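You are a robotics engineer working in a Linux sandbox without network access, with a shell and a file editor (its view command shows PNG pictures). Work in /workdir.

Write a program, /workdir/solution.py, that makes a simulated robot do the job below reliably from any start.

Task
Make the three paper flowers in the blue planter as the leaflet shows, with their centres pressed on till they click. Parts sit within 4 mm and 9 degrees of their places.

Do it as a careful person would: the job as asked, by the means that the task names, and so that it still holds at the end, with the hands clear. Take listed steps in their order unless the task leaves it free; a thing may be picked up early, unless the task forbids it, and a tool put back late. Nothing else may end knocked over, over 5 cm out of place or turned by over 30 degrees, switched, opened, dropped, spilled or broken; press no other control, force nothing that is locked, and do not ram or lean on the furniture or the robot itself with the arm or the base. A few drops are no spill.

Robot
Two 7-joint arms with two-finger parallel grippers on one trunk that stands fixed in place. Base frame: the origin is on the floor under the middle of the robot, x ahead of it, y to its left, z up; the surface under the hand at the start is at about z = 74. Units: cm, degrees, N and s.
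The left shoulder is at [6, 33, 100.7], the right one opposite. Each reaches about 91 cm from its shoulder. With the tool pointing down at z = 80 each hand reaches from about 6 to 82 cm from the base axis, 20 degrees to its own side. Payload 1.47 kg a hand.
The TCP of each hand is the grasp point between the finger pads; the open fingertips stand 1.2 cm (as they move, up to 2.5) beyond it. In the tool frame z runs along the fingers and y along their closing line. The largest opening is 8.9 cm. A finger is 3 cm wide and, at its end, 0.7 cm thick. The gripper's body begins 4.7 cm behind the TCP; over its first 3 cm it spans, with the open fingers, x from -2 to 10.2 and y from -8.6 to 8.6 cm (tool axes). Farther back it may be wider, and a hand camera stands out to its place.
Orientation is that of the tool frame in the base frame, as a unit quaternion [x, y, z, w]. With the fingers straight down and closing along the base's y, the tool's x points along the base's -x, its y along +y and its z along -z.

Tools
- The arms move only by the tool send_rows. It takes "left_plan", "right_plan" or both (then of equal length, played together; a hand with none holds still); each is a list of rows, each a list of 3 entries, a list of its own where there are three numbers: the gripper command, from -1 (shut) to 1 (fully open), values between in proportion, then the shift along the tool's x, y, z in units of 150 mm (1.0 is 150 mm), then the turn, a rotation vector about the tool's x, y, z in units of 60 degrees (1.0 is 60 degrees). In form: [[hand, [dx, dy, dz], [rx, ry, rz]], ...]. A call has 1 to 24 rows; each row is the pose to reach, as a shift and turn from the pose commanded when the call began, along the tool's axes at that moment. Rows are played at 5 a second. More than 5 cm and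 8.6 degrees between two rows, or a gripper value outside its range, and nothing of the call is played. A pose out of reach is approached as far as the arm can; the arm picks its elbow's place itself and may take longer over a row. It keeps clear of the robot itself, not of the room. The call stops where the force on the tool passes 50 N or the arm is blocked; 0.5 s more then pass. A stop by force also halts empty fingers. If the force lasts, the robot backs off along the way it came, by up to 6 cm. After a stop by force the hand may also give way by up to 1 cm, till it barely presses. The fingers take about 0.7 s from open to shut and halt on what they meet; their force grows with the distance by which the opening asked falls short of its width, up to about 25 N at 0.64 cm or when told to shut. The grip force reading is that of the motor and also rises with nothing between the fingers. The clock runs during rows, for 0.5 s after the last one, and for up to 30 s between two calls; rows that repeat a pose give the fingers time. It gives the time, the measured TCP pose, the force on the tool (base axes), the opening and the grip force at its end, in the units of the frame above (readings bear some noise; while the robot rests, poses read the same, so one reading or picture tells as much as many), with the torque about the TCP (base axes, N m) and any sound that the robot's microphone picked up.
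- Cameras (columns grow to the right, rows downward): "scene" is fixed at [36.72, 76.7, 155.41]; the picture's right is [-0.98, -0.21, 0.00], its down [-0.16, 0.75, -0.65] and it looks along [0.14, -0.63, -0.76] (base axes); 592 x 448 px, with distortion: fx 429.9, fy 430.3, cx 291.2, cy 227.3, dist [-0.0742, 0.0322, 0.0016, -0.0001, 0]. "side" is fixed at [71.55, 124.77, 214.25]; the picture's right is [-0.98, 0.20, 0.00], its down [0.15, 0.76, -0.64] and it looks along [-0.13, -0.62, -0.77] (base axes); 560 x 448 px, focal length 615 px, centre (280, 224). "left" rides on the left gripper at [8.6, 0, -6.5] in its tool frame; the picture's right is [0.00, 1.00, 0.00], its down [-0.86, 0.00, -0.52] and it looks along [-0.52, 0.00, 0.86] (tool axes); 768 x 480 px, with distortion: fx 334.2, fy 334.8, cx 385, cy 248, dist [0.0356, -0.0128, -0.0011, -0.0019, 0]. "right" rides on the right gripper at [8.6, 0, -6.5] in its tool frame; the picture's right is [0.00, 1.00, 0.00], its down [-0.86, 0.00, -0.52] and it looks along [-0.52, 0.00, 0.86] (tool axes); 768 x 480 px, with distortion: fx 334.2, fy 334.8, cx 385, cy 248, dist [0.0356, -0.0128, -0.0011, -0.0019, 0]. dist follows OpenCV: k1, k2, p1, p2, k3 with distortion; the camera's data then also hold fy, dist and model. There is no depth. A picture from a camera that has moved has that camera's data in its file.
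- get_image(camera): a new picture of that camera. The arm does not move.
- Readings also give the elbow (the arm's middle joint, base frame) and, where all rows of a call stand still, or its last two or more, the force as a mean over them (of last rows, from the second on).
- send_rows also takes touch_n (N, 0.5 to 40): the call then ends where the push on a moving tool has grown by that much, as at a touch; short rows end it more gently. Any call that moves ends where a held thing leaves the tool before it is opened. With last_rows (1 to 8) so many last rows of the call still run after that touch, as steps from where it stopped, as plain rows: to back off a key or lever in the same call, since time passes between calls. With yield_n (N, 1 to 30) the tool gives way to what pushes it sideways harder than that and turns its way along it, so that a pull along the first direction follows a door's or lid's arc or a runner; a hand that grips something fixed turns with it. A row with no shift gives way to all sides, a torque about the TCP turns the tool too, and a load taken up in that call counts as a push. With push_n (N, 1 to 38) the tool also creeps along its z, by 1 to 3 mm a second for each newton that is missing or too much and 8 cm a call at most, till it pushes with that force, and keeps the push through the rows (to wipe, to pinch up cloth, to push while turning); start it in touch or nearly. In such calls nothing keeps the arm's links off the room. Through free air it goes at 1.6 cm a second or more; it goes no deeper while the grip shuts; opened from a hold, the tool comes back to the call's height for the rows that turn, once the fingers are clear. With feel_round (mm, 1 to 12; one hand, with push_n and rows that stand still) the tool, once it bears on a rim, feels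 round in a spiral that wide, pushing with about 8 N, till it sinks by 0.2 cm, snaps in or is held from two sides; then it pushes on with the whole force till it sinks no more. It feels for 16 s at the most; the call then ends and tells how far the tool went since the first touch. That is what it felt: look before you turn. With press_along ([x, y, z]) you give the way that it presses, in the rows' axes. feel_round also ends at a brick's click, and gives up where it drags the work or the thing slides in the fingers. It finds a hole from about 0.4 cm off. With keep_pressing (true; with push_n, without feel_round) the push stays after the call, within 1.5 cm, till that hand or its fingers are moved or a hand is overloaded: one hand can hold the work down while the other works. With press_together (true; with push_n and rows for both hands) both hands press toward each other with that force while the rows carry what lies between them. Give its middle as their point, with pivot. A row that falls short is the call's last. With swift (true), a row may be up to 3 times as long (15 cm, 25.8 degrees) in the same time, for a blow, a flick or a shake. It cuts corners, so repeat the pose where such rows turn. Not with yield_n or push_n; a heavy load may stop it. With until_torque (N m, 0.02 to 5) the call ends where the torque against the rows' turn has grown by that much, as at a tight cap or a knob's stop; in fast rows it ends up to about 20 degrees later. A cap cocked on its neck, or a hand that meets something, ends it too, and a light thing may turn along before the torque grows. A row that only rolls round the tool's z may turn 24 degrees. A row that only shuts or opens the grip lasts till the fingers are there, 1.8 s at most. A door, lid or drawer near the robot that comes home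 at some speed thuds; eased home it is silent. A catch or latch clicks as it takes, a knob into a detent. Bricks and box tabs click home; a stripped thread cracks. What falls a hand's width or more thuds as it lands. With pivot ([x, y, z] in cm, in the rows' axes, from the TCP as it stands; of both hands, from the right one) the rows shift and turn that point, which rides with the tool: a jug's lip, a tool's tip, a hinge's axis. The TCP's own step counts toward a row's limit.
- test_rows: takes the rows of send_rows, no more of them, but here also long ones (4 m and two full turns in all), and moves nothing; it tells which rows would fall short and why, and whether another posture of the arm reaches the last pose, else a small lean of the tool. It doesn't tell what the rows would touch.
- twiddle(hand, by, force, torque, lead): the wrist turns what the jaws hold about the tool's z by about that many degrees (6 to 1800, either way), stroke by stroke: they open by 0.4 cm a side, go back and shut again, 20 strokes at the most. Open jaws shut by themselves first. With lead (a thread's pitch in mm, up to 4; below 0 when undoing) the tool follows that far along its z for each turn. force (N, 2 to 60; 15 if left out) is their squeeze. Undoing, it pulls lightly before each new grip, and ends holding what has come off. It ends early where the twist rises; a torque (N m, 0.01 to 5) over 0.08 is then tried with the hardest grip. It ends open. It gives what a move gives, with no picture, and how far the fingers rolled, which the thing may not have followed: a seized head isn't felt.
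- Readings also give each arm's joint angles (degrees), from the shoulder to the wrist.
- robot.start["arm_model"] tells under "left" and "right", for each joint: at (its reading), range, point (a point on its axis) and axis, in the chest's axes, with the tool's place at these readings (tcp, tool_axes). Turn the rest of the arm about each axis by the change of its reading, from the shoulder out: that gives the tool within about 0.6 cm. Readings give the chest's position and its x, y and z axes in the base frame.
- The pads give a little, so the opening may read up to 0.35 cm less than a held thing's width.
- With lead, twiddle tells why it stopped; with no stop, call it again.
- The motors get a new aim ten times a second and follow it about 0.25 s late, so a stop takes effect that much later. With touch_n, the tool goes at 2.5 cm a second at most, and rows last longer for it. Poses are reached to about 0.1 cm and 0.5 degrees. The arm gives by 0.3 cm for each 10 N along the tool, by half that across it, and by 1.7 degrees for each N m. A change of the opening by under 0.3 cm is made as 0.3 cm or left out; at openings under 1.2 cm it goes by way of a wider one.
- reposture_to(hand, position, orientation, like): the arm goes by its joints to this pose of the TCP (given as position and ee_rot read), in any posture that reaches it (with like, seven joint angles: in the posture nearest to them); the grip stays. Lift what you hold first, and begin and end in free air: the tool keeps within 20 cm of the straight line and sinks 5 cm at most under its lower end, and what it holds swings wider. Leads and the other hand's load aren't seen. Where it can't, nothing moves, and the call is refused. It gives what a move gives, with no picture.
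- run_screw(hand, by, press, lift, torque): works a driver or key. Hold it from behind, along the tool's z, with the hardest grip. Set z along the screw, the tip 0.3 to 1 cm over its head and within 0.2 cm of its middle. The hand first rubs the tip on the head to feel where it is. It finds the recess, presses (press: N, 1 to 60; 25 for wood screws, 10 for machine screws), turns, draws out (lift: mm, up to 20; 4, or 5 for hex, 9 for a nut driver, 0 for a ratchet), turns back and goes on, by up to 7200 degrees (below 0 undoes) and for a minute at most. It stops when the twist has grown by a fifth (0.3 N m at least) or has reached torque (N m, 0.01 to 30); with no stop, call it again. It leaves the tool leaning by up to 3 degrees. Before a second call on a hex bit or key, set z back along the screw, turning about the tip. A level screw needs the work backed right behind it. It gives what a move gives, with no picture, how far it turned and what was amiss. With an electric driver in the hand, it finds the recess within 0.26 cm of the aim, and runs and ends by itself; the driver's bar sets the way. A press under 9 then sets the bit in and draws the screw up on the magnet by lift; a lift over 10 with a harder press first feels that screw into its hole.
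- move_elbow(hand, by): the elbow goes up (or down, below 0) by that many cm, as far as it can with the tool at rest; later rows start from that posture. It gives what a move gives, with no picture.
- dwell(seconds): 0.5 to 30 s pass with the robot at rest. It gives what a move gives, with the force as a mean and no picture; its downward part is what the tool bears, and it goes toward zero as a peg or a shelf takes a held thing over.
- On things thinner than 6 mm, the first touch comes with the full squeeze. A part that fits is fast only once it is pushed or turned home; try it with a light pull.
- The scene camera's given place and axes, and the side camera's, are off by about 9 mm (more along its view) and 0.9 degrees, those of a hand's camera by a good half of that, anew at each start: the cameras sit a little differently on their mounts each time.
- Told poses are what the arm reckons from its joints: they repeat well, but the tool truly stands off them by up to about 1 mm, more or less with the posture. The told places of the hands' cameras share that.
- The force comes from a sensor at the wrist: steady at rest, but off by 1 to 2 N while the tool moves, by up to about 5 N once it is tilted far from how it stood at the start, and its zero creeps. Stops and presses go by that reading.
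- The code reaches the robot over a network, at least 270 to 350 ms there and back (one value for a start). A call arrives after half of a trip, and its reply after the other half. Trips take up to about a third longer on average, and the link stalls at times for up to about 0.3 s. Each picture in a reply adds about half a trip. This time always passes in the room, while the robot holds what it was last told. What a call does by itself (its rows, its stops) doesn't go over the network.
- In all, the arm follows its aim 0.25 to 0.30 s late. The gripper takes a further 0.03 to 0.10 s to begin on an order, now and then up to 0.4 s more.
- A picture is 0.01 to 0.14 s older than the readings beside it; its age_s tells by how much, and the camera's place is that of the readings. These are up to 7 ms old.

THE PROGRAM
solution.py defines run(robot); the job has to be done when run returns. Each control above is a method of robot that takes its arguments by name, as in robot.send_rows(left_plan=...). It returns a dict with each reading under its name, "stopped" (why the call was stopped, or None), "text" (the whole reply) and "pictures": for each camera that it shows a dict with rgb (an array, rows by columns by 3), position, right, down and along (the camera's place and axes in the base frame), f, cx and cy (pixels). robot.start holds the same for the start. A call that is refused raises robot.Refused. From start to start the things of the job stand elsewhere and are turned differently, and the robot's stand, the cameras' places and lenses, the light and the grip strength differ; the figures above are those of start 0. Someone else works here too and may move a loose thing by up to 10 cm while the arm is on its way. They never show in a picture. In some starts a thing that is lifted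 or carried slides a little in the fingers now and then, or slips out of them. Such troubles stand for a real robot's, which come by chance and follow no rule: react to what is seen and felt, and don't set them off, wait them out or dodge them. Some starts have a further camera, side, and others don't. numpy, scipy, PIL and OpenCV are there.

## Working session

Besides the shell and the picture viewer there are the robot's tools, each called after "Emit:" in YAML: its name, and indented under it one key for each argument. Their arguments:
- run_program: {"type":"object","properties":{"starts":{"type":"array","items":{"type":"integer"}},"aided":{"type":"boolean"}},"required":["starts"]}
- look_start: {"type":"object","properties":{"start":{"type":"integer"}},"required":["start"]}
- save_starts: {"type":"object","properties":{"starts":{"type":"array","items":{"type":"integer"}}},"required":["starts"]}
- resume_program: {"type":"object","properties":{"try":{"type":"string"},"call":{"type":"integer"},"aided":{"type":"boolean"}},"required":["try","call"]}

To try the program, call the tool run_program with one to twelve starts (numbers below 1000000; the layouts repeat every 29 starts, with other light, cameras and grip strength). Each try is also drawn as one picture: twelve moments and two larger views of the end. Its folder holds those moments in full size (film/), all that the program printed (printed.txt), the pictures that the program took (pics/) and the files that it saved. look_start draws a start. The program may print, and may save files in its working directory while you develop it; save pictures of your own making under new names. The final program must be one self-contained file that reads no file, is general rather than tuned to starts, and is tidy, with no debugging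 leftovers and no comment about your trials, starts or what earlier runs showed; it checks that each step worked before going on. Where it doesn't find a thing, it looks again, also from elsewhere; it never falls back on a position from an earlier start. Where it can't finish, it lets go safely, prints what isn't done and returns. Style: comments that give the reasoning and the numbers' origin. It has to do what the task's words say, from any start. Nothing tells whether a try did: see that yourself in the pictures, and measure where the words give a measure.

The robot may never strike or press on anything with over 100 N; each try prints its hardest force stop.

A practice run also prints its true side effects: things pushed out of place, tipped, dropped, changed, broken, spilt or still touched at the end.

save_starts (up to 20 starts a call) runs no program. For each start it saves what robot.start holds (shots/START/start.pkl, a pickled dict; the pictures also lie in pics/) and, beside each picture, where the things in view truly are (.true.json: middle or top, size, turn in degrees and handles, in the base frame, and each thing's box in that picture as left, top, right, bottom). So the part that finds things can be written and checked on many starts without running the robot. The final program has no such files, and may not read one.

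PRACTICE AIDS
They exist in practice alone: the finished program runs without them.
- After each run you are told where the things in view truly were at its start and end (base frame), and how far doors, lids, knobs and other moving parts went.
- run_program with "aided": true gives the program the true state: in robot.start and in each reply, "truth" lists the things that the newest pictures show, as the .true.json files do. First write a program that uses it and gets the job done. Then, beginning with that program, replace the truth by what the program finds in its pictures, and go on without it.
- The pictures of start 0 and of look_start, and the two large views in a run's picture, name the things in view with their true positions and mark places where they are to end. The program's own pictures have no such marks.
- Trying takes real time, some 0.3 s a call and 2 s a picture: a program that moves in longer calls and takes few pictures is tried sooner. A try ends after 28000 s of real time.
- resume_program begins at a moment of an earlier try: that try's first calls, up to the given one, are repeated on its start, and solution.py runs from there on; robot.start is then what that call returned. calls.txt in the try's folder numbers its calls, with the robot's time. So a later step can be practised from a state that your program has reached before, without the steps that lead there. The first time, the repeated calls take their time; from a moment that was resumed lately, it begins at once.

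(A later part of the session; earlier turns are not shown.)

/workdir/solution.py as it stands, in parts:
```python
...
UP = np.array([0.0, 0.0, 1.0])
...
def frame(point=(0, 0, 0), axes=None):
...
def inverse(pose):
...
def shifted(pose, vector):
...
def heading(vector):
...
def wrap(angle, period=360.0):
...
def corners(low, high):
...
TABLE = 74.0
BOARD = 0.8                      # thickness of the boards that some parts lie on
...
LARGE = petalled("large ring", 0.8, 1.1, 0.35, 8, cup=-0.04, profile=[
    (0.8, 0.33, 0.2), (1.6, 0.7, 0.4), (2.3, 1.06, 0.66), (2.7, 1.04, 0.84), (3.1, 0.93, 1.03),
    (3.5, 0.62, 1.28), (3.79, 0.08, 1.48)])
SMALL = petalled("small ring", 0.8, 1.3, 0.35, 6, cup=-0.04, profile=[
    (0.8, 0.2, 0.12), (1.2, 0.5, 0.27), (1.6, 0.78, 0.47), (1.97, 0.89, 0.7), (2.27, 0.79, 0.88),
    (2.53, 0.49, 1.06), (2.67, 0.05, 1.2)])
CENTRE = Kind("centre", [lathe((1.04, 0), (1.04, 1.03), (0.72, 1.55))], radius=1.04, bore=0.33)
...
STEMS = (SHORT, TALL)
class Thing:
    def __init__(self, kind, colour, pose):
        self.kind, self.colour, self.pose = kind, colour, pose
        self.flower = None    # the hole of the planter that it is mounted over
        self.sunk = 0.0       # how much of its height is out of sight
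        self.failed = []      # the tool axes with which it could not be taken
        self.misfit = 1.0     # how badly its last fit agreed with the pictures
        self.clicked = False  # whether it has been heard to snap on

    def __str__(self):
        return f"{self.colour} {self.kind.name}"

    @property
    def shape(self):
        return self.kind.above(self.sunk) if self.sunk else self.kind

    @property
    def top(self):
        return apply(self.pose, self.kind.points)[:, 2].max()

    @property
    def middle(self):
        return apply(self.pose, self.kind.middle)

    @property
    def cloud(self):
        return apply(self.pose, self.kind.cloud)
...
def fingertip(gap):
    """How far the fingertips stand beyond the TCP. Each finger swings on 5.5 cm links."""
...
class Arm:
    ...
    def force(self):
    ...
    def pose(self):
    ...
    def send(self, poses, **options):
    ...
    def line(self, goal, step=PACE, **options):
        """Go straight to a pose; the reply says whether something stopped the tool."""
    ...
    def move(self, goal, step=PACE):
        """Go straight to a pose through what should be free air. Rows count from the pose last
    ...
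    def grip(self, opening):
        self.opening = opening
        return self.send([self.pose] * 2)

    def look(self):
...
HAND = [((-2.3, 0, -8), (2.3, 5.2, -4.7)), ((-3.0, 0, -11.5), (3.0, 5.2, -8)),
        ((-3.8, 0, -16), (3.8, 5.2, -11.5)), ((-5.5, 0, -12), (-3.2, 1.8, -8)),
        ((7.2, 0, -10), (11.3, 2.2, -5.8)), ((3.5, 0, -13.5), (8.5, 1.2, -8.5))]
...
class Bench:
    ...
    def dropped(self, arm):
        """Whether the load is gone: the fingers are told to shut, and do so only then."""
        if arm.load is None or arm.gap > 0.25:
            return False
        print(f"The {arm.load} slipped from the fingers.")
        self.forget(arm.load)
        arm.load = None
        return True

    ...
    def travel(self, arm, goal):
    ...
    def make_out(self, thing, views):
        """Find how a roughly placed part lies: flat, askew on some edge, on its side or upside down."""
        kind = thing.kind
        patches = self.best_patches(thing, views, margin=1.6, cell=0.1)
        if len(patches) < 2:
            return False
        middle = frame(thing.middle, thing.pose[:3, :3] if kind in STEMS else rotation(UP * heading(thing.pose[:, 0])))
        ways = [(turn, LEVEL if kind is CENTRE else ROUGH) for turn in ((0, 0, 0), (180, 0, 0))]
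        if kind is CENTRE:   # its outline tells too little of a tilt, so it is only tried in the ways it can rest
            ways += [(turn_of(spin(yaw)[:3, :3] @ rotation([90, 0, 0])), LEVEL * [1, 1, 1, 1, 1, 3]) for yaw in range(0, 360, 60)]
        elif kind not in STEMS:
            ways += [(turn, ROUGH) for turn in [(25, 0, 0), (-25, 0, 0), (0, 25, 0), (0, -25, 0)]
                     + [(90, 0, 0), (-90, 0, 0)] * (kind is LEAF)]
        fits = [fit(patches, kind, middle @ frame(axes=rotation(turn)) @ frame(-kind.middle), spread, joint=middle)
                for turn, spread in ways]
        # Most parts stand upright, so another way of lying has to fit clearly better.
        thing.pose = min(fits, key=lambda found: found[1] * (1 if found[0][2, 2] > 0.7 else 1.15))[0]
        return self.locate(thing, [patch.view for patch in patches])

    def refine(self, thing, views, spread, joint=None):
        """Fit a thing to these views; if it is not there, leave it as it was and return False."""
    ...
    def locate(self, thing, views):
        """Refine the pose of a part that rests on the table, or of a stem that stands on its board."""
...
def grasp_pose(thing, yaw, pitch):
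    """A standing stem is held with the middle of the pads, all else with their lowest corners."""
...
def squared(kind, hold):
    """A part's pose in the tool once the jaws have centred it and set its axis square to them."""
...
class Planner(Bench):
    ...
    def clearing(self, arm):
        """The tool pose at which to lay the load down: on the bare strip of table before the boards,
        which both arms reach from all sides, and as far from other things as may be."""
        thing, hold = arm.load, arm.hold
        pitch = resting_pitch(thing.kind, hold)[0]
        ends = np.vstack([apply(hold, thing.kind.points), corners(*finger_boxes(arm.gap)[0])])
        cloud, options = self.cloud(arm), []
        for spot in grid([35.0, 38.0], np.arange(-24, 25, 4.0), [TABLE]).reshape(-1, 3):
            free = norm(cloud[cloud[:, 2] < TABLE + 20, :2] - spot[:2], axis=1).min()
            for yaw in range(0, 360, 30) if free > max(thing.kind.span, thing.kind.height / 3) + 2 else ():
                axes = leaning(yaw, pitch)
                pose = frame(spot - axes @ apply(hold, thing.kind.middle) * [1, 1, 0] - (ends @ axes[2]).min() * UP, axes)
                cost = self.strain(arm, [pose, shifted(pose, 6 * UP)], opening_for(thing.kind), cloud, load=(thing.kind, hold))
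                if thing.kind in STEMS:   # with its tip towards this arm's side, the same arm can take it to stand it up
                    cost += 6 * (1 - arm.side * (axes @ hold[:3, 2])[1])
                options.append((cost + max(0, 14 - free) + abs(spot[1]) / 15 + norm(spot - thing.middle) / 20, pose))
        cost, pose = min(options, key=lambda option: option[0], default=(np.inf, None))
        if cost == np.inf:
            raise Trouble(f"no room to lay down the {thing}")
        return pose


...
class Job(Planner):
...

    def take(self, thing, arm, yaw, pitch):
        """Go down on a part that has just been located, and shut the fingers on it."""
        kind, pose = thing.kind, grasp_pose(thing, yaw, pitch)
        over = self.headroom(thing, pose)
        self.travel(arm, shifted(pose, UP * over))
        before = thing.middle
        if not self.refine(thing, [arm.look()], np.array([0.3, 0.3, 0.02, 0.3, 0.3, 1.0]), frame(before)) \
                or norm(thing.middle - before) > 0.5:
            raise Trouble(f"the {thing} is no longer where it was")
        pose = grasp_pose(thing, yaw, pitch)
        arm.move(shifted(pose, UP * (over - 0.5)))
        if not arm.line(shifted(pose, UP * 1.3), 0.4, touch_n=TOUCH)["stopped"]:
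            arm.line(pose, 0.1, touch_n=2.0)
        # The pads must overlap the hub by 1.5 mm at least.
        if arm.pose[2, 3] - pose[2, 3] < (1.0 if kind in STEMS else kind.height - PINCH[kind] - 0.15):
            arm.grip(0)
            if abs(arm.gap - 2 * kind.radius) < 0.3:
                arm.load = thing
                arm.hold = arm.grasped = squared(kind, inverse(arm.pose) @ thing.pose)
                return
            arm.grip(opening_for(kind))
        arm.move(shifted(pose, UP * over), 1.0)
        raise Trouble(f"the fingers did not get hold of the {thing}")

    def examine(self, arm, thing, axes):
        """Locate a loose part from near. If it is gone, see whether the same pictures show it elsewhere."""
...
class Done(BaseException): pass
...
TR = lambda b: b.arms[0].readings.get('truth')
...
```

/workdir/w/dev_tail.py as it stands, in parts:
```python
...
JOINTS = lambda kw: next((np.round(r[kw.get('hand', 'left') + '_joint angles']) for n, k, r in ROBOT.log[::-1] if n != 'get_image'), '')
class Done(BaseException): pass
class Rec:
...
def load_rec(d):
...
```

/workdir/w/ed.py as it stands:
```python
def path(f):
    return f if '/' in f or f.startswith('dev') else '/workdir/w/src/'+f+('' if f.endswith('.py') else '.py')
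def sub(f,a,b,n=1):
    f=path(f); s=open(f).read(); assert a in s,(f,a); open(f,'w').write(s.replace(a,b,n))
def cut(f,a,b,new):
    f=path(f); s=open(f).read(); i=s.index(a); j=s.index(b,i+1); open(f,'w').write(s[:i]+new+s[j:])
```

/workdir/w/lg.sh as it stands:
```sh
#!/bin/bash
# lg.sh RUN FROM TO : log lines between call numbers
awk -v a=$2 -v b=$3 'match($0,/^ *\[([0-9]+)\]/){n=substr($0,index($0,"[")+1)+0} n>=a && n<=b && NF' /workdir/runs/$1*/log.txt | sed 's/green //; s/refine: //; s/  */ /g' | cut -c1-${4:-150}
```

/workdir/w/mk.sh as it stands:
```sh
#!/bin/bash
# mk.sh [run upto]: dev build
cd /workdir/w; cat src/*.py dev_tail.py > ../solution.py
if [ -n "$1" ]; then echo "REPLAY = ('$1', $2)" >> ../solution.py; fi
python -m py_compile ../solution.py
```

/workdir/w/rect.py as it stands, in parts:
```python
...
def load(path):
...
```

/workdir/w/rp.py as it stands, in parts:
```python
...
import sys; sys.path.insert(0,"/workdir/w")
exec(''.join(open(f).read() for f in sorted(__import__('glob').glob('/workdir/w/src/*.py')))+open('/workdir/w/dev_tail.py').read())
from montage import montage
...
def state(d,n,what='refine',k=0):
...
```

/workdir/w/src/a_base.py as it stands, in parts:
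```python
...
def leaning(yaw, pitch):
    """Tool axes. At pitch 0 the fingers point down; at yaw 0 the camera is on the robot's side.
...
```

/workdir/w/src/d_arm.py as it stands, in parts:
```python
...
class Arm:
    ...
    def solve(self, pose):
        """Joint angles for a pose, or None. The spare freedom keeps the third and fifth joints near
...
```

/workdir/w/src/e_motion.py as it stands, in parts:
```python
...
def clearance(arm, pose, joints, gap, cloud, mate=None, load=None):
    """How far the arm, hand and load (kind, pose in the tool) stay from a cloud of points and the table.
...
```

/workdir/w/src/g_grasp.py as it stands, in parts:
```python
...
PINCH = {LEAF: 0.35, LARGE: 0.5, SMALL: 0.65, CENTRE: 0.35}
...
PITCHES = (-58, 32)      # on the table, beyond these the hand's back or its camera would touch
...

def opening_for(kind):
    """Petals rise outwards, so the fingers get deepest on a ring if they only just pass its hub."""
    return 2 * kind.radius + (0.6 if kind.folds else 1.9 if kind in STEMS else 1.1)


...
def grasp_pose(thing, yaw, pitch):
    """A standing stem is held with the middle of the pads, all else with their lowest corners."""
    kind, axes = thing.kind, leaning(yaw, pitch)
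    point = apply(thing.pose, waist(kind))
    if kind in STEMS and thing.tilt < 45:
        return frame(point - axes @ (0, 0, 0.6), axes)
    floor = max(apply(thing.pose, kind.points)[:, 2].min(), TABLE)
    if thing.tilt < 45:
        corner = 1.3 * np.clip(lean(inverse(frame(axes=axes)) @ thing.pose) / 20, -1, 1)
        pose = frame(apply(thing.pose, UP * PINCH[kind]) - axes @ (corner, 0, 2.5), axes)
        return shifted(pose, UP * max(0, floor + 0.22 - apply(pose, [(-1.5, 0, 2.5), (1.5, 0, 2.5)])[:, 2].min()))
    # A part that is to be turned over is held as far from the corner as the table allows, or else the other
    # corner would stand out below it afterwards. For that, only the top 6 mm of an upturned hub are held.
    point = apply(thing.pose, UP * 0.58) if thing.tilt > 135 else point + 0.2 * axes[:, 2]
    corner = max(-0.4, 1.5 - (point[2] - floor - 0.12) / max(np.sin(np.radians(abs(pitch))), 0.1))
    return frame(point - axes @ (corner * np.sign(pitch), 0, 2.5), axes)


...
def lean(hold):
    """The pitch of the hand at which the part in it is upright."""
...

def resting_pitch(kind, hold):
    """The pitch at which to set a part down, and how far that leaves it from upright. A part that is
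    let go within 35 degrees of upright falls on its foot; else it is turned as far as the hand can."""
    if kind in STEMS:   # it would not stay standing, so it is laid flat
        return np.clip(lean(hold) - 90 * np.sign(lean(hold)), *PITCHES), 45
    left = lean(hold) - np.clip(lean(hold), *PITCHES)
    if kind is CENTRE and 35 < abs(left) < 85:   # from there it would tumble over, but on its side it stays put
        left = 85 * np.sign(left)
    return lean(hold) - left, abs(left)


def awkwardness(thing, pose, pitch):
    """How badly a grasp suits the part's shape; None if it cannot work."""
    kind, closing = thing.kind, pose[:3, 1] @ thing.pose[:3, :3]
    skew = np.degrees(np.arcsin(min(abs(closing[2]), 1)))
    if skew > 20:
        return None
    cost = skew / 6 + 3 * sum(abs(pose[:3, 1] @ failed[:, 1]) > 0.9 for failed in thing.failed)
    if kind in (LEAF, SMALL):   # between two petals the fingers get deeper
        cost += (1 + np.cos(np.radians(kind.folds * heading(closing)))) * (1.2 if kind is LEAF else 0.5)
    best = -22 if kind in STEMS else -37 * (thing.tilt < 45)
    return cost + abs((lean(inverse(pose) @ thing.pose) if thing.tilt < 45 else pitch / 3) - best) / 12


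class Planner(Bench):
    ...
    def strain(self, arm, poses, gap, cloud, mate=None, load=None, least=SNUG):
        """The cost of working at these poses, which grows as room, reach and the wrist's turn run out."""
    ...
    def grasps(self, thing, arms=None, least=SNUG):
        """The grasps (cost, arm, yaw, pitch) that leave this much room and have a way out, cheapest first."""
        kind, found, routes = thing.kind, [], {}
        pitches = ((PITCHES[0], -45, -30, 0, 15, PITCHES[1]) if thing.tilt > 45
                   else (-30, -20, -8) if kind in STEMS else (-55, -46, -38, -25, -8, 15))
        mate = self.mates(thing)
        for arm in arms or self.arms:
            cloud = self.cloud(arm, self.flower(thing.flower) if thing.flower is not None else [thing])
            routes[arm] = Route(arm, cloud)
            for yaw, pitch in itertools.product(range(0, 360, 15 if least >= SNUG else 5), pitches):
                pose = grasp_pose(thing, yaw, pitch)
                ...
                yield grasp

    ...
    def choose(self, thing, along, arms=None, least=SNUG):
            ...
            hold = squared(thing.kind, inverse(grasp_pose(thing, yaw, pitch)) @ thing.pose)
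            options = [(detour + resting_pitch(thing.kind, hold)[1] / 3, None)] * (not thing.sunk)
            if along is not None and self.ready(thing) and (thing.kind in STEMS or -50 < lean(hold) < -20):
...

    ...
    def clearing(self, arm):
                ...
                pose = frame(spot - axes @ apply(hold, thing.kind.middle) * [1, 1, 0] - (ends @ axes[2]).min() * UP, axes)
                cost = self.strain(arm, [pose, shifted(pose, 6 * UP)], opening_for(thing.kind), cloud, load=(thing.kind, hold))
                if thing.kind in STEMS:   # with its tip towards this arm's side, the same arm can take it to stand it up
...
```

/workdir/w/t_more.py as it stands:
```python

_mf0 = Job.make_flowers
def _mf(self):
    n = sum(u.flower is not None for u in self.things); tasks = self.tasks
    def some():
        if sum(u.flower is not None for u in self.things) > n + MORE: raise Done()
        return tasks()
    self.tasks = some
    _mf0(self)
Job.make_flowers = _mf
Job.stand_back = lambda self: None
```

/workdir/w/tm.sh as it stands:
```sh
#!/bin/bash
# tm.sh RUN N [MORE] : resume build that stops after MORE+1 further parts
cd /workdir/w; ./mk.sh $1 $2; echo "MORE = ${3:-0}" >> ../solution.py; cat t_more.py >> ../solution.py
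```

```bash
cd /workdir/w; cat > t2.py <<'E'
from ed import *
import re
for f in ('g_grasp','h_job'):
    s=open(path(f)).read().replace('opening_for(thing.kind)','opening_for(thing)').replace('opening_for(kind)','opening_for(thing)').replace('resting_pitch(thing.kind,','resting_pitch(thing,')
    open(path(f),'w').write(s)
sub('b_parts','''        self.clicked = False  # whether it has been heard to snap on
''','''        self.clicked = False  # whether it has been heard to snap on
        self.capsized = False  # whether it is a ring found upside down, which shows no hub to hold it by
''')
sub('b_parts','''    @property
    def top(self):''','''    @property
    def width(self):
        """Its size between the fingers: across the hub, or else across the tips of its petals."""
        return 2 * self.kind.span - 0.15 if self.capsized else 2 * self.kind.radius

    @property
    def top(self):''')
sub('f_bench','''        return self.locate(thing, [patch.view for patch in patches])

    def refine''','''        thing.capsized = kind in (LARGE, SMALL) and thing.tilt > 135
        return self.locate(thing, [patch.view for patch in patches])

    def refine''')
sub('g_grasp','''    return 2 * kind.radius + (0.6 if kind.folds else 1.9 if kind in STEMS else 1.1)
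''','''    return thing.width + (1.9 if thing.kind in STEMS else 1.1 if thing.kind is CENTRE or thing.capsized else 0.6)
''')
sub('g_grasp','''    if thing.tilt < 45:
        corner = 1.3''','''    if thing.capsized:
        return frame((*point[:2], floor + fingertip(thing.width)), axes)
    if thing.tilt < 45:
        corner = 1.3''')
sub('g_grasp','''def resting_pitch(kind, hold):''','''def resting_pitch(thing, hold):''')
sub('g_grasp','''    if kind in STEMS:   # it would not stay standing, so it is laid flat
        return np.clip(lean(hold) - 90 * np.sign(lean(hold)), *PITCHES), 45
''','''    if thing.kind in STEMS:   # it would not stay standing, so it is laid flat
        return np.clip(lean(hold) - 90 * np.sign(lean(hold)), *PITCHES), 45
    if thing.capsized:        # on edge, its weight is on the side of its foot, on to which it then falls
        return -88, 92
''')
sub('g_grasp','''    if kind is CENTRE and 35 <''','''    if thing.kind is CENTRE and 35 <''')
sub('g_grasp','''    if skew > 20:
        return None
''','''    if skew > 20 or thing.capsized and abs(wrap(heading(closing), 360 / kind.folds)) > 8:
        return None
''')
sub('g_grasp','''        pitches = ((PITCHES[0], -45, -30, 0, 15, PITCHES[1]) if thing.tilt > 45
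''','''        pitches = ((0,) if thing.capsized else (PITCHES[0], -45, -30, 0, 15, PITCHES[1]) if thing.tilt > 45
''')
sub('g_grasp','''                cost = self.strain(arm, [pose, shifted(pose, 6 * UP)], opening_for(thing), cloud, load=(thing.kind, hold))
''','''                pose[2, 3] = max(pose[2, 3], (TABLE + 7.2) * thing.capsized)   # a level hand can go no lower
                cost = self.strain(arm, [pose, shifted(pose, 6 * UP)], opening_for(thing), cloud, load=(thing.kind, hold))
''')
sub('h_job','''            arm.line(pose, 0.1, touch_n=2.0)
        # The pads must overlap the hub by 1.5 mm at least.
        if arm.pose[2, 3] - pose[2, 3] < (1.0 if kind in STEMS else kind.height - PINCH[kind] - 0.15):
            arm.grip(0)
            if abs(arm.gap - 2 * kind.radius) < 0.3:
''','''            arm.line(shifted(pose, -UP * thing.capsized), 0.1, touch_n=2.0)
        if thing.capsized:   # its tips are on the table, which the fingers have now felt; they lengthen as they shut
            arm.move(shifted(arm.pose, UP * (fingertip(thing.width) - fingertip(arm.gap) + 0.03)))
        # The pads must overlap the hub by 1.5 mm at least. Petals are only squeezed by that much, with some 3 N.
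        if arm.pose[2, 3] - pose[2, 3] < (1.0 if kind in STEMS else kind.height - PINCH[kind] - 0.15):
            arm.grip(thing.width - 0.15 if thing.capsized else 0)
            if abs(arm.gap - thing.width) < 0.3:
''')
E
python t2.py; grep -n "def opening_for" -A3 src/g_grasp.py; ./tm.sh 039_start17 331; cat >> ../solution.py <<'E'
_add0 = Job.add
def _a(b, *a):
    for t in b.things: t.capsized = t.kind in (LARGE, SMALL) and t.tilt > 135
    return _add0(b, *a)
Job.add = _a
E
```

```text
22:def opening_for(thing):
23-    """Petals rise outwards, so the fingers get deepest on a ring if they only just pass its hub."""
24-    return thing.width + (1.9 if thing.kind in STEMS else 1.1 if thing.kind is CENTRE or thing.capsized else 0.6)
25-
```

Emit:
resume_program:
  try: "039_start17"
  call: 331
  aided: true

```text
start 17: the program ran to its end; ended at 666 s after 20 calls; force stops 0; side effects: none; picture: runs/041_start17/film.png
truly, at the start (base frame, cm): flower planter middle [50.3, 3.1, 76.3], turned -94.0 degrees; short stem middle [49.9, 23.5, 81.6], turned 90.0 degrees; leaf pair middle [55.6, -32.0, 75.5], turned 176.0 degrees; large petal ring middle [37.3, 25.6, 74.7], turned 13.0 degrees; small petal ring middle [54.6, -22.7, 75.4], turned -103.0 degrees; tall stem middle [71.1, 23.5, 83.6], turned 90.0 degrees; leaf pair middle [67.1, -49.6, 74.7], turned -10.0 degrees; large petal ring middle [71.1, 34.5, 75.5], turned 90.0 degrees; small petal ring middle [39.9, -28.1, 74.6], turned 28.0 degrees; short stem middle [60.5, 23.5, 81.6], turned 90.0 degrees; leaf pair middle [78.7, -32.1, 74.7], turned -114.0 degrees; large petal ring middle [61.3, 30.7, 75.5], turned -174.0 degrees; small petal ring middle [67.9, -21.5, 75.4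], turned -152.0 degrees; flower centre middle [61.7, 0.8, 74.8], turned -80.0 degrees; flower centre middle [61.9, -5.6, 74.8], turned -156.0 degrees; flower centre middle [66.8, 12.1, 74.8], turned -156.0 degrees
truly, at the end (base frame, cm): 
to lay down the pink large ring.
Trying again: no room to lay down the pink large ring.
Trying again: no room to lay down the pink large ring.
Trying again: no room to lay down the pink large ring.
Trying again: no room to lay down the pink large ring.
Trying again: no room to lay down the pink large ring.
Not done: the first end flower lacks its pink large ring; the first end flo
calls 351 cpu 20
```

```bash
cd /workdir/w; ./lg.sh 041_start17 0 999 150 | head -40
```

```text
[331] choose: pink large ring [40. -2.] cost 40.0 left (15, 0) False
[340] 2v pink large ring [40.09 -1.69 75.46] y14 t180 mf 0.00 | err [-0.01 0.11 0.01] yaw -0 tilt 180
[340] choose: pink large ring [40. -2.] cost 40.1 left (15, 0) False
[345] 1v pink large ring [40.04 -1.66 75.46] y14 t180 mf 0.01 | err [-0.07 0.14 0.01] yaw -0 tilt 180
[350] take: gap 7.36 above plan 0.06 F [0.2 0.1 1.9]
 [351] STOP send_rows stopped in row 3 (left hand): the held thing left the tool; the commanded pose is now the measured one
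Trying again: the left arm was stopped: stopped in row 3 (left hand): the held thing left the tool; the commanded pose is now the measured one.
Trying again: no room to lay down the pink large ring.
Trying again: no room to lay down the pink large ring.
Trying again: no room to lay down the pink large ring.
Trying again: no room to lay down the pink large ring.
Trying again: no room to lay down the pink large ring.
Trying again: no room to lay down the pink large ring.
Trying again: no room to lay down the pink large ring.
Trying again: no room to lay down the pink large ring.
Trying again: no room to lay down the pink large ring.
Trying again: no room to lay down the pink large ring.
Trying again: no room to lay down the pink large ring.
Trying again: no room to lay down the pink large ring.
Trying again: no room to lay down the pink large ring.
Trying again: no room to lay down the pink large ring.
Trying again: no room to lay down the pink large ring.
Trying again: no room to lay down the pink large ring.
Trying again: no room to lay down the pink large ring.
Trying again: no room to lay down the pink large ring.
Trying again: no room to lay down the pink large ring.
Trying again: no room to lay down the pink large ring.
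Trying again: no room to lay down the pink large ring.
Trying again: no room to lay down the pink large ring.
Trying again: no room to lay down the pink large ring.
Trying again: no room to lay down the pink large ring.
Trying again: no room to lay down the pink large ring.
Trying again: no room to lay down the pink large ring.
Trying again: no room to lay down the pink large ring.
Trying again: no room to lay down the pink large ring.
Trying again: no room to lay down the pink large ring.
Trying again: no room to lay down the pink large ring.
Trying again: no room to lay down the pink large ring.
Trying again: no room to lay down the pink large ring.
Trying again: no room to lay down the pink large ring.
```

```bash
cd /workdir/w; cat > t1.py <<'E'
exec(open('/workdir/w/rp.py').read())
R=load_rec('041_start17')
for i in range(347,352):
    n,kw,r=R['log'][i-1-R['n0']]; print(i,r['left_position'],r['left_force'],r['left_finger_gap'],r['left_grasp_force'],[(u['centre'],u['tilt']) for u in r.get('truth') or [] if u['name']=='large petal ring' and u['centre'][1]<15])
job,t,v,m=state(R,345)
for arm in job.arms:
  cloud=job.cloud(arm,[t])
  for pitch in (-88,-80,-72):
    for h in (5,6,7,8,9,10,12):
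        ok=[]
        for y in range(-24,25,8):
            for yaw in range(0,360,15):
                pose=frame((37,y,74+h),leaning(yaw,pitch)); j=arm.solve(pose)
                if j is not None and j[3]>46:
                    c=clearance(arm,pose,j,8.5,cloud)
                    if c>0.9: ok.append((y,yaw))
        if ok: print(arm.name,pitch,h,len(ok),ok[:8]); 
        if len(ok)>5: break
E
python t1.py
```

```text
347 [39.99, -1.63, 77.0] [-0.2, 0.5, -0.2] 8.52 0.1 [([40.1, -1.8, 74.7], 180)]
348 [39.98, -1.68, 75.31] [-0.3, 0.4, 0.0] 8.52 0.3 [([40.1, -1.8, 74.7], 180)]
349 [39.95, -1.66, 75.64] [-0.3, 0.3, -0.3] 8.52 0.1 [([40.1, -1.8, 74.7], 180)]
350 [39.99, -1.71, 75.78] [0.2, 0.1, 1.9] 7.36 3.1 [([40.1, -1.8, 74.7], 180)]
351 [40.03, -1.66, 77.39] [-0.6, 0.3, -0.3] 7.24 0.0 []
right -88 8 42 [(-24, 90), (-24, 105), (-24, 285), (-24, 300), (-24, 315), (-24, 330), (-24, 345), (-16, 0)]
right -80 6 45 [(-24, 90), (-24, 105), (-24, 285), (-24, 300), (-24, 315), (-24, 330), (-24, 345), (-16, 0)]
right -72 5 54 [(-24, 90), (-24, 105), (-24, 120), (-24, 270), (-24, 285), (-24, 300), (-24, 315), (-24, 330)]
left -88 8 32 [(-24, 90), (-24, 150), (-24, 165), (-24, 180), (-16, 90), (-16, 165), (-16, 180), (-16, 195)]
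left -80 6 37 [(-24, 90), (-24, 150), (-24, 165), (-24, 180), (-16, 90), (-16, 150), (-16, 165), (-16, 180)]
left -72 5 49 [(-24, 90), (-24, 105), (-24, 135), (-24, 150), (-24, 165), (-24, 180), (-16, 90), (-16, 150)]
```

```bash
cd /workdir/w; cat > t_x.py <<'E'

def _mf(self):
    t = [u for u in self.things if u.kind is LARGE and u.tilt > 135][0]; arm = self.arms[1]; t.capsized = True
    show = lambda: [(u['centre'], u['tilt']) for u in TR(self) or [] if u['name'] == 'large petal ring' and u['centre'][1] < 15]
    for sq, back, turn in ((0.15, 0.03, 0), (0.4, 0.03, 0), (0.15, -0.05, 0), (0.4, -0.05, 0), (0.4, 0.03, 7), (0.7, 0.03, 0), (0.55, 0, 22.5), (0.75, 0, 22.5)):
        arm.grip(8.5)
        self.examine(arm, t, leaning(15, 0))
        yaw = 15 + wrap(heading(t.pose[:, 0]) - 15, 45) + turn
        pose = grasp_pose(t, yaw, 0)
        self.travel(arm, shifted(pose, 4 * UP)); arm.move(shifted(pose, 0.5 * UP))
        r = arm.line(shifted(pose, -1 * UP), 0.1, touch_n=2)
        arm.move(shifted(arm.pose, UP * (fingertip(t.width - sq) - fingertip(arm.gap) + back)))
        r = arm.grip(t.width - sq); print(sq, back, turn, 'gap', arm.gap, r['left_grasp_force'], arm.force, round(arm.pose[2, 3], 2))
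        r = arm.line(shifted(arm.pose, 3 * UP), 0.3); r = arm.send([arm.pose] * 10); print('   lifted', arm.gap, r['left_grasp_force'])
        arm.move(frame((*arm.pose[:2, 3], pose[2, 3] + 0.2), arm.pose[:3, :3]), 0.4); arm.grip(8.5); arm.move(shifted(arm.pose, 6 * UP))
    raise Done()
Job.make_flowers = _mf
Job.stand_back = lambda self: None
E
./mk.sh 039_start17 331; cat t_x.py >> ../solution.py
```

```text
(no output)
```

Emit:
resume_program:
  try: "039_start17"
  call: 331
  aided: true

```text
start 17: the program ran to its end; ended at 966 s after 171 calls; force stops 0; side effects: none; picture: runs/042_start17/film.png
truly, at the start (base frame, cm): flower planter middle [50.3, 3.1, 76.3], turned -94.0 degrees; short stem middle [49.9, 23.5, 81.6], turned 90.0 degrees; leaf pair middle [55.6, -32.0, 75.5], turned 176.0 degrees; large petal ring middle [37.3, 25.6, 74.7], turned 13.0 degrees; small petal ring middle [54.6, -22.7, 75.4], turned -103.0 degrees; tall stem middle [71.1, 23.5, 83.6], turned 90.0 degrees; leaf pair middle [67.1, -49.6, 74.7], turned -10.0 degrees; large petal ring middle [71.1, 34.5, 75.5], turned 90.0 degrees; small petal ring middle [39.9, -28.1, 74.6], turned 28.0 degrees; short stem middle [60.5, 23.5, 81.6], turned 90.0 degrees; leaf pair middle [78.7, -32.1, 74.7], turned -114.0 degrees; large petal ring middle [61.3, 30.7, 75.5], turned -174.0 degrees; small petal ring middle [67.9, -21.5, 75.4], turned -152.0 degrees; flower centre middle [61.7, 0.8, 74.8], turned -80.0 degrees; flower centre middle [61.9, -5.6, 74.8], turned -156.0 degrees; flower centre middle [66.8, 12.1, 74.8], turned -156.0 degrees
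truly, at the end (base frame, cm): flower planter middle [50.3, 3.1, 76.3], turned -94.0 degrees; short stem middle [49.7, -5.7, 82.0], turned 54.0 degrees; leaf pair middle [49.6, -5.7, 81.2], turned -62.0 degrees; large petal ring middle [40.2, -1.9, 74.7], turned 149.0 degrees; small petal ring middle [54.6, -22.7, 75.4], turned -103.0 degrees; tall stem middle [50.3, 3.1, 84.0], turned 36.0 degrees; leaf pair middle [50.8, 11.8, 81.2], turned 123.0 degrees; large petal ring middle [71.1, 34.5, 75.5], turned 90.0 degrees; small petal ring middle [39.9, -28.1, 74.6], turned 28.0 degrees; short stem middle [50.9, 11.8, 82.0], turned 77.0 degrees; leaf pair middle [50.3, 3.1, 81.2], turned -60.0 degrees; large petal ring middle [61.3, 30.7, 75.5], turned -174.0 degrees; small petal ring middle [67.9, -21.5, 75.4], turned -152.0 degrees; flower centre middle [61.7, 0.8, 74.8], turned -80.0 degrees; flower centre middle [61.9, -5.6, 74.8], turned -156.0 degrees; flower centre middle [66.8, 12.1, 74.8], turned -156.0 degrees
cut short
calls 502 cpu 10
```

```bash
cd /workdir/w; cat ../runs/042_start17/log.txt | grep -v refine | cut -c1-150
```

```text
0.15 0.03 0 gap 7.24 2.8 [-0.7  0.5  2.4] 75.84
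   [348] STOP send_rows stopped in row 3 (left hand): the held thing left the tool; the commanded pose is now the measured one
   lifted 7.12 0.2
   [368] STOP send_rows stopped in row 2 (left hand): the held thing left the tool; the commanded pose is now the measured one
0.4 0.03 0 gap 7.16 0.6 [-0.4  0.1  2.6] 75.96
   lifted 6.89 0.1
0.15 -0.05 0 gap 7.33 3.3 [0.1 1.  2.1] 75.79
   [390] STOP send_rows stopped in row 4 (left hand): the held thing left the tool; the commanded pose is now the measured one
   lifted 7.16 0.0
0.4 -0.05 0 gap 7.07 1.6 [-0.1  0.   2.9] 75.99
   lifted 6.95 0.2
0.4 0.03 7 gap 7.07 1.5 [-1.1  0.8  2.3] 76.01
   lifted 7.0 0.0
   [452] STOP send_rows stopped in row 2 (left hand): the held thing left the tool; the commanded pose is now the measured one
0.7 0.03 0 gap 6.68 0.4 [-0.1  1.   1.2] 76.26
   lifted 6.68 0.0
0.55 0 22.5 gap 6.83 3.2 [-0.8  0.5  1.2] 75.8
   lifted 6.8 1.9
   [497] STOP send_rows stopped in row 2 (left hand): the held thing left the tool; the commanded pose is now the measured one
0.75 0 22.5 gap 6.72 1.4 [-0.6  0.6 -0.1] 75.88
   lifted 6.68 0.1
cut short
calls 502 cpu 10
```

```bash
cd /workdir/w; cat > t_x.py <<'E'

def _mf(self):
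    t = [u for u in self.things if u.kind is LARGE and u.tilt > 135][0]; arm = self.arms[1]; t.capsized = True
    show = lambda: [(u['centre'], u['tilt']) for u in TR(self) or [] if u['name'] == 'large petal ring' and u['centre'][1] < 15]
    for height, side in ((0.2, 0), (0.1, 0.2), (0.35, 0.2)):
        arm.grip(8.3)
        self.examine(arm, t, leaning(75, 0))
        yaw = 75 + wrap(heading(t.pose[:, 0]) + 22.5 - 75, 45); axes = leaning(yaw, 32)
        pose = frame(t.middle * [1, 1, 0] + UP * (TABLE + height) - leaning(yaw, 0)[:, 0] * side - axes @ (-1.5, 0, fingertip(6.2)), axes)
        self.travel(arm, shifted(pose, 4 * UP)); arm.look(); arm.move(pose, 0.4); s = ''
        for o in (7.1, 6.8, 6.5, 6.2, 5.9, 5.6):
            r = arm.grip(o); s += f" {o}:{arm.gap}/{r['left_grasp_force']}/{arm.force[2]}"
            if r['left_grasp_force'] > 5: break
        print(height, side, s); arm.look()
        r = arm.line(shifted(arm.pose, 4 * UP), 0.4); r = arm.send([arm.pose] * 15); arm.look(); print('   lifted', arm.gap, r['left_grasp_force'], show())
        arm.move(shifted(pose, 0.1 * UP), 0.4); arm.grip(8.3); arm.move(shifted(arm.pose, 6 * UP))
    raise Done()
Job.make_flowers = _mf
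Job.stand_back = lambda self: None
E
./mk.sh 039_start17 331; cat t_x.py >> ../solution.py
```

```text
(no output)
```

Emit:
resume_program:
  try: "039_start17"
  call: 331
  aided: true

```text
start 17: the program ran to its end; ended at 713 s after 44 calls; force stops 1, the hardest at 51 N; side effects: none; picture: runs/043_start17/film.png
truly, at the start (base frame, cm): flower planter middle [50.3, 3.1, 76.3], turned -94.0 degrees; short stem middle [49.9, 23.5, 81.6], turned 90.0 degrees; leaf pair middle [55.6, -32.0, 75.5], turned 176.0 degrees; large petal ring middle [37.3, 25.6, 74.7], turned 13.0 degrees; small petal ring middle [54.6, -22.7, 75.4], turned -103.0 degrees; tall stem middle [71.1, 23.5, 83.6], turned 90.0 degrees; leaf pair middle [67.1, -49.6, 74.7], turned -10.0 degrees; large petal ring middle [71.1, 34.5, 75.5], turned 90.0 degrees; small petal ring middle [39.9, -28.1, 74.6], turned 28.0 degrees; short stem middle [60.5, 23.5, 81.6], turned 90.0 degrees; leaf pair middle [78.7, -32.1, 74.7], turned -114.0 degrees; large petal ring middle [61.3, 30.7, 75.5], turned -174.0 degrees; small petal ring middle [67.9, -21.5, 75.4], turned -152.0 degrees; flower centre middle [61.7, 0.8, 74.8], turned -80.0 degrees; flower centre middle [61.9, -5.6, 74.8], turned -156.0 degrees; flower centre middle [66.8, 12.1, 74.8], turned -156.0 degrees
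truly, at the end (base frame, cm): flower planter middle [50.3, 3.1, 76.3], turned -94.0 degrees; short stem middle [49.7, -5.7, 82.0], turned 54.0 degrees; leaf pair middle [49.6, -5.7, 81.2], turned -62.0 degrees; large petal ring middle [40.1, -1.8, 74.7], turned 149.0 degrees; small petal ring middle [54.6, -22.7, 75.4], turned -103.0 degrees; tall stem middle [50.3, 3.1, 84.0], turned 36.0 degrees; leaf pair middle [50.8, 11.8, 81.2], turned 124.0 degrees; large petal ring middle [71.1, 34.5, 75.5], turned 90.0 degrees; small petal ring middle [39.9, -28.1, 74.6], turned 28.0 degrees; short stem middle [50.9, 11.8, 82.0], turned 77.0 degrees; leaf pair middle [50.3, 3.1, 81.2], turned -60.0 degrees; large petal ring middle [61.3, 30.7, 75.5], turned -174.0 degrees; small petal ring middle [67.9, -21.5, 75.4], turned -152.0 degrees; flower centre middle [61.7, 0.8, 74.8], turned -80.0 degrees; flower centre middle [61.9, -5.6, 74.8], turned -156.0 degrees; flower centre middle [66.8, 12.1, 74.8], turned -156.0 degrees
Giving up: the left arm was stopped: stopped in row 3 (left hand): the forc
Not done: the first end flower lacks its pink large ring; the first end flo
calls 375 cpu 2
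```

```bash
cd /workdir/w; cat ../runs/043_start17/log.txt | grep -v refine | cut -c1-150
```

```text
0.2 0  7.1:7.36/15.9/37.0
   [348] STOP send_rows stopped in row 4 (left hand): the held thing left the tool; the commanded pose is now the measured one
   lifted 7.07 0.4 [([40.1, -1.8, 74.7], 180)]
0.1 0.2  7.1:7.96/23.6/43.9
   [371] STOP send_rows stopped in row 6 (left hand): the held thing left the tool; the commanded pose is now the measured one
   lifted 7.07 0.2 [([40.1, -1.8, 74.7], 180)]
   [375] STOP send_rows stopped in row 3 (left hand): the force on the tool passed its limit at 51 N (the readings are from after the stop); the comma
Giving up: the left arm was stopped: stopped in row 3 (left hand): the force on the tool passed its limit at 51 N (the readings are from after the sto
Not done: the first end flower lacks its pink large ring; the first end flower lacks its white small ring; the first end flower lacks its yellow centr
calls 375 cpu 2
```

```bash
cd /workdir/w; sed -i 's/axes @ (-1.5, 0, fingertip(6.2))/axes @ (1.5, 0, fingertip(6.2))/; s/arm.move(pose, 0.4); s = /arm.line(pose, 0.3, touch_n=2); s = /; s/arm.move(shifted(pose, 0.1 \* UP), 0.4)/arm.line(shifted(pose, 0.1 * UP), 0.3, touch_n=2)/' t_x.py; sed -i 's/- leaning(yaw, 0)\[:, 0\] \* side/+ leaning(yaw, 0)[:, 0] * side/' t_x.py; ./mk.sh 039_start17 331; cat t_x.py >> ../solution.py
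```

```text
(no output)
```

Emit:
resume_program:
  try: "039_start17"
  call: 331
  aided: true

```text
start 17: the program ran to its end; ended at 767 s after 76 calls; force stops 0; side effects: none; picture: runs/044_start17/film.png
truly, at the start (base frame, cm): flower planter middle [50.3, 3.1, 76.3], turned -94.0 degrees; short stem middle [49.9, 23.5, 81.6], turned 90.0 degrees; leaf pair middle [55.6, -32.0, 75.5], turned 176.0 degrees; large petal ring middle [37.3, 25.6, 74.7], turned 13.0 degrees; small petal ring middle [54.6, -22.7, 75.4], turned -103.0 degrees; tall stem middle [71.1, 23.5, 83.6], turned 90.0 degrees; leaf pair middle [67.1, -49.6, 74.7], turned -10.0 degrees; large petal ring middle [71.1, 34.5, 75.5], turned 90.0 degrees; small petal ring middle [39.9, -28.1, 74.6], turned 28.0 degrees; short stem middle [60.5, 23.5, 81.6], turned 90.0 degrees; leaf pair middle [78.7, -32.1, 74.7], turned -114.0 degrees; large petal ring middle [61.3, 30.7, 75.5], turned -174.0 degrees; small petal ring middle [67.9, -21.5, 75.4], turned -152.0 degrees; flower centre middle [61.7, 0.8, 74.8], turned -80.0 degrees; flower centre middle [61.9, -5.6, 74.8], turned -156.0 degrees; flower centre middle [66.8, 12.1, 74.8], turned -156.0 degrees
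truly, at the end (base frame, cm): flower planter middle [50.3, 3.1, 76.3], turned -94.0 degrees; short stem middle [49.7, -5.7, 82.0], turned 54.0 degrees; leaf pair middle [49.6, -5.7, 81.2], turned -62.0 degrees; large petal ring middle [40.0, -2.2, 74.7], turned 147.0 degrees; small petal ring middle [54.6, -22.7, 75.4], turned -103.0 degrees; tall stem middle [50.3, 3.1, 84.0], turned 36.0 degrees; leaf pair middle [50.8, 11.8, 81.2], turned 123.0 degrees; large petal ring middle [71.1, 34.5, 75.5], turned 90.0 degrees; small petal ring middle [39.9, -28.1, 74.6], turned 28.0 degrees; short stem middle [50.9, 11.8, 82.0], turned 77.0 degrees; leaf pair middle [50.3, 3.1, 81.2], turned -60.0 degrees; large petal ring middle [61.3, 30.7, 75.5], turned -174.0 degrees; small petal ring middle [67.9, -21.5, 75.4], turned -152.0 degrees; flower centre middle [61.7, 0.8, 74.8], turned -80.0 degrees; flower centre middle [61.9, -5.6, 74.8], turned -156.0 degrees; flower centre middle [66.8, 12.1, 74.8], turned -156.0 degrees
cut short
calls 407 cpu 3
```

```bash
cd /workdir/w; cat ../runs/044_start17/log.txt | grep -v refine | cut -c1-150
```

```text
0.2 0  7.1:7.12/0.1/-0.2 6.8:6.83/0.1/-0.2 6.5:6.53/0.0/0.0 6.2:6.24/0.0/-0.3 5.9:5.92/3.1/1.2 5.6:5.68/2.3/6.1
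   [350] STOP send_rows stopped in row 3 (left hand): the held thing left the tool; the commanded pose is now the measured one
   lifted 5.47 0.0 []
   [372] STOP send_rows stopped in row 2 (left hand): the held thing left the tool; the commanded pose is now the measured one
   [373] STOP send_rows stopped in row 2 (left hand): the held thing left the tool; the commanded pose is now the measured one
0.1 0.2  7.1:7.07/0.1/-0.3 6.8:6.8/0.0/0.0 6.5:6.48/0.3/0.0 6.2:6.21/0.0/0.5 5.9:6.0/0.3/0.7 5.6:5.59/8.0/1.0
   lifted 5.64 2.0 [([40.1, -2.1, 78.7], 180)]
   [400] STOP send_rows stopped in row 2 (left hand): the held thing left the tool; the commanded pose is now the measured one
0.35 0.2  7.1:7.16/0.0/-0.2 6.8:6.77/0.1/0.0 6.5:6.44/0.0/-0.1 6.2:6.15/0.0/-0.3 5.9:5.85/0.2/-0.3 5.6:5.59/0.8/2.0
   lifted 5.53 0.0 [([40.1, -2.2, 74.7], 180)]
cut short
calls 407 cpu 3
```

```bash
cd /workdir/w; cat > t_x.py <<'E'

def _mf(self):
    t = [u for u in self.things if u.kind is LARGE and u.tilt > 135][0]; arm = self.arms[1]; t.capsized = True
    show = lambda: [(u['centre'], u['tilt']) for u in TR(self) or [] if u['name'] == 'large petal ring' and u['centre'][1] < 15]
    for pitch, side, need in ((-45, 0, 2), (-45, 0, 6), (-45, 0, 12), (32, 0.25, 2), (32, 0.25, 10), (-45, 0, 99)):
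        arm.grip(7.0); y0 = 75 if pitch > 0 else 120
        self.examine(arm, t, leaning(y0, 0))
        yaw = y0 + wrap(heading(t.pose[:, 0]) + 22.5 - y0, 45); axes = leaning(yaw, pitch)
        pose = frame(t.middle * [1, 1, 0] + UP * TABLE + leaning(yaw, 0)[:, 0] * side - axes @ (1.5 * np.sign(pitch), 0, fingertip(5.7)), axes)
        self.travel(arm, shifted(pose, 4 * UP)); arm.look(); arm.line(shifted(pose, 0.5 * UP), 0.3, touch_n=2)
        arm.line(shifted(pose, -0.6 * UP), 0.1, touch_n=2); s = 'touch %.2f' % (arm.pose - pose)[2, 3]
        arm.move(shifted(arm.pose, 0.03 * UP - axes[:, 2] * (fingertip(5.7) - fingertip(7))))
        for o in (6.3, 6.0, 5.7, 5.4, 5.1):
            r = arm.grip(o); s += f" {o}:{arm.gap}/{r['left_grasp_force']}/{arm.force[2]}"
            if r['left_grasp_force'] > need: break
        print(pitch, side, s)
        r = arm.line(shifted(arm.pose, 3 * UP), 0.4); r = arm.send([arm.pose] * 24); print('   lifted', arm.gap, r['left_grasp_force'])
        arm.line(shifted(pose, 0.15 * UP), 0.3); arm.grip(7.0); arm.move(shifted(arm.pose, 6 * UP))
    raise Done()
Job.make_flowers = _mf
Job.stand_back = lambda self: None
E
./mk.sh 039_start17 331; cat t_x.py >> ../solution.py
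```

```text
(no output)
```

Emit:
resume_program:
  try: "039_start17"
  call: 331
  aided: true

```text
start 17: the program ran to its end; ended at 724 s after 47 calls; force stops 0; side effects: none; picture: runs/045_start17/film.png
truly, at the start (base frame, cm): flower planter middle [50.3, 3.1, 76.3], turned -94.0 degrees; short stem middle [49.9, 23.5, 81.6], turned 90.0 degrees; leaf pair middle [55.6, -32.0, 75.5], turned 176.0 degrees; large petal ring middle [37.3, 25.6, 74.7], turned 13.0 degrees; small petal ring middle [54.6, -22.7, 75.4], turned -103.0 degrees; tall stem middle [71.1, 23.5, 83.6], turned 90.0 degrees; leaf pair middle [67.1, -49.6, 74.7], turned -10.0 degrees; large petal ring middle [71.1, 34.5, 75.5], turned 90.0 degrees; small petal ring middle [39.9, -28.1, 74.6], turned 28.0 degrees; short stem middle [60.5, 23.5, 81.6], turned 90.0 degrees; leaf pair middle [78.7, -32.1, 74.7], turned -114.0 degrees; large petal ring middle [61.3, 30.7, 75.5], turned -174.0 degrees; small petal ring middle [67.9, -21.5, 75.4], turned -152.0 degrees; flower centre middle [61.7, 0.8, 74.8], turned -80.0 degrees; flower centre middle [61.9, -5.6, 74.8], turned -156.0 degrees; flower centre middle [66.8, 12.1, 74.8], turned -156.0 degrees
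truly, at the end (base frame, cm): flower planter middle [50.3, 3.1, 76.3], turned -94.0 degrees; short stem middle [49.7, -5.7, 82.0], turned 54.0 degrees; leaf pair middle [49.6, -5.7, 81.2], turned -62.0 degrees; large petal ring middle [39.7, -1.5, 74.7], turned 149.0 degrees; small petal ring middle [54.6, -22.7, 75.4], turned -103.0 degrees; tall stem middle [50.3, 3.1, 84.0], turned 36.0 degrees; leaf pair middle [50.8, 11.8, 81.2], turned 123.0 degrees; large petal ring middle [71.1, 34.5, 75.5], turned 90.0 degrees; small petal ring middle [39.9, -28.1, 74.6], turned 28.0 degrees; short stem middle [50.9, 11.8, 82.0], turned 77.0 degrees; leaf pair middle [50.3, 3.1, 81.2], turned -60.0 degrees; large petal ring middle [61.3, 30.7, 75.5], turned -174.0 degrees; small petal ring middle [67.9, -21.5, 75.4], turned -152.0 degrees; flower centre middle [61.7, 0.8, 74.8], turned -80.0 degrees; flower centre middle [61.9, -5.6, 74.8], turned -156.0 degrees; flower centre middle [66.8, 12.1, 74.8], turned -156.0 degrees
Giving up: no free way for the left arm.
Not done: the first end flower lacks its pink large ring; the first end flo
calls 378 cpu 4
```

```bash
cd /workdir/w; cat ../runs/045_start17/log.txt | grep -v refine | cut -c1-130
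```

```text
   [346] STOP send_rows stopped in row 2 (left hand): the held thing left the tool; the commanded pose is now the measured one
-45 0 touch -0.17 6.3:6.27/1.1/0.6 6.0:6.09/2.4/1.4
   lifted 6.04 2.0
-45 0 touch -0.18 6.3:6.32/0.5/0.6 6.0:5.71/17.6/11.5
   [367] STOP send_rows stopped in row 3 (left hand): the held thing left the tool; the commanded pose is now the measured one
   lifted 5.97 1.4
Giving up: no free way for the left arm.
Not done: the first end flower lacks its pink large ring; the first end flower lacks its white small ring; the first end flower la
calls 378 cpu 4
```

```bash
cd /workdir/w; cat > t2.py <<'E'
from ed import *
sub('b_parts','''across the hub, or else across the tips of its petals."""
        return 2 * self.kind.span - 0.15 if''','''across the hub, or else from notch to notch between its petals."""
        return 2 * self.kind.span - 1.4 if''')
sub('g_grasp','''    if thing.capsized:
        return frame((*point[:2], floor + fingertip(thing.width)), axes)
''','''    if thing.capsized:   # flat pads would ride up its petals, so their corners go into two notches
        return frame((*point[:2], floor) - axes @ (-1.5, 0, fingertip(thing.width)), axes)
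''')
sub('g_grasp','''        return -88, 92
''','''        return 48, 87
''')
sub('g_grasp','abs(wrap(heading(closing), 360 / kind.folds)) > 8:','abs(wrap(heading(closing) - 180 / kind.folds, 360 / kind.folds)) > 7.5:')
sub('g_grasp','pitches = ((0,) if thing.capsized','pitches = ((-45,) if thing.capsized')
sub('g_grasp','''                pose[2, 3] = max(pose[2, 3], (TABLE + 7.2) * thing.capsized)   # a level hand can go no lower
''','''                pose[2, 3] = max(pose[2, 3], TABLE + BOARD + 1.0 - (body @ axes[2]).min())
''')
sub('g_grasp','''        cloud, options = self.cloud(arm), []
        for spot''','''        body = np.vstack([corners(*box) for box in HAND])   # if this would touch first, the load is let go a little higher
        cloud, options = self.cloud(arm), []
        for spot''')
cut('h_job','        if thing.capsized:   # its tips','        arm.move(shifted(pose, UP * over), 1.0)','''        # The pads must overlap the hub by 1.5 mm at least.
        if arm.pose[2, 3] - pose[2, 3] < (1.0 if kind in STEMS else kind.height - PINCH[kind] - 0.15):
            if self.shut(arm, thing):
                arm.load = thing
                arm.hold = arm.grasped = squared(kind, inverse(arm.pose) @ thing.pose)
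                return
            arm.grip(opening_for(thing))
''')
sub('h_job','''    def take(self''','''    def shut(self, arm, thing):
        """Shut the fingers, and tell whether they hold the part. Petals are only squeezed until they bear."""
        if not thing.capsized:
            arm.grip(0)
            return abs(arm.gap - thing.width) < 0.3
        # The fingers have felt the table, and will lengthen as they shut.
        arm.move(arm.pose @ frame(UP * (fingertip(arm.gap) - fingertip(thing.width) - 0.08)))
        for opening in thing.width + np.arange(0.15, -0.8, -0.3):
            arm.grip(opening)
            if arm.squeeze > 1.5:
                return True
        return False

    def take(self''')
sub('d_arm','''    @property
    def force(self):
        return np.array(self.readings[self.name + "_force"], float)
''','''    @property
    def squeeze(self):
        return float(self.readings[self.name + "_grasp_force"])
''')
sub('d_arm','''        return self.send([self.pose] * 2)''','''        self.send([self.pose] * 2)''')
sub('f_bench','''        """Whether the load is gone: the fingers are told to shut, and do so only then."""
        if arm.load is None or arm.gap > 0.25:''','''        """Whether the load is gone: the fingers have shut fully or, from a light hold, press on nothing."""
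        if arm.load is None or (arm.squeeze > 0.6 if arm.load.capsized else arm.gap > 0.25):''')
sub('dev_tail.py','class Done(',"Arm.force = property(lambda s: np.array(s.readings[s.name + '_force'], float))\nclass Done(")
E
grep -n "\.force" src/*.py; python t2.py; ./tm.sh 039_start17 331; cat > t_cap.py <<'E'
_add0 = Job.add
def _a(b, *a):
    for t in b.things: t.capsized = t.kind in (LARGE, SMALL) and t.tilt > 135
    return _add0(b, *a)
Job.add = _a
E
cat t_cap.py >> ../solution.py
```

```text
(no output)
```

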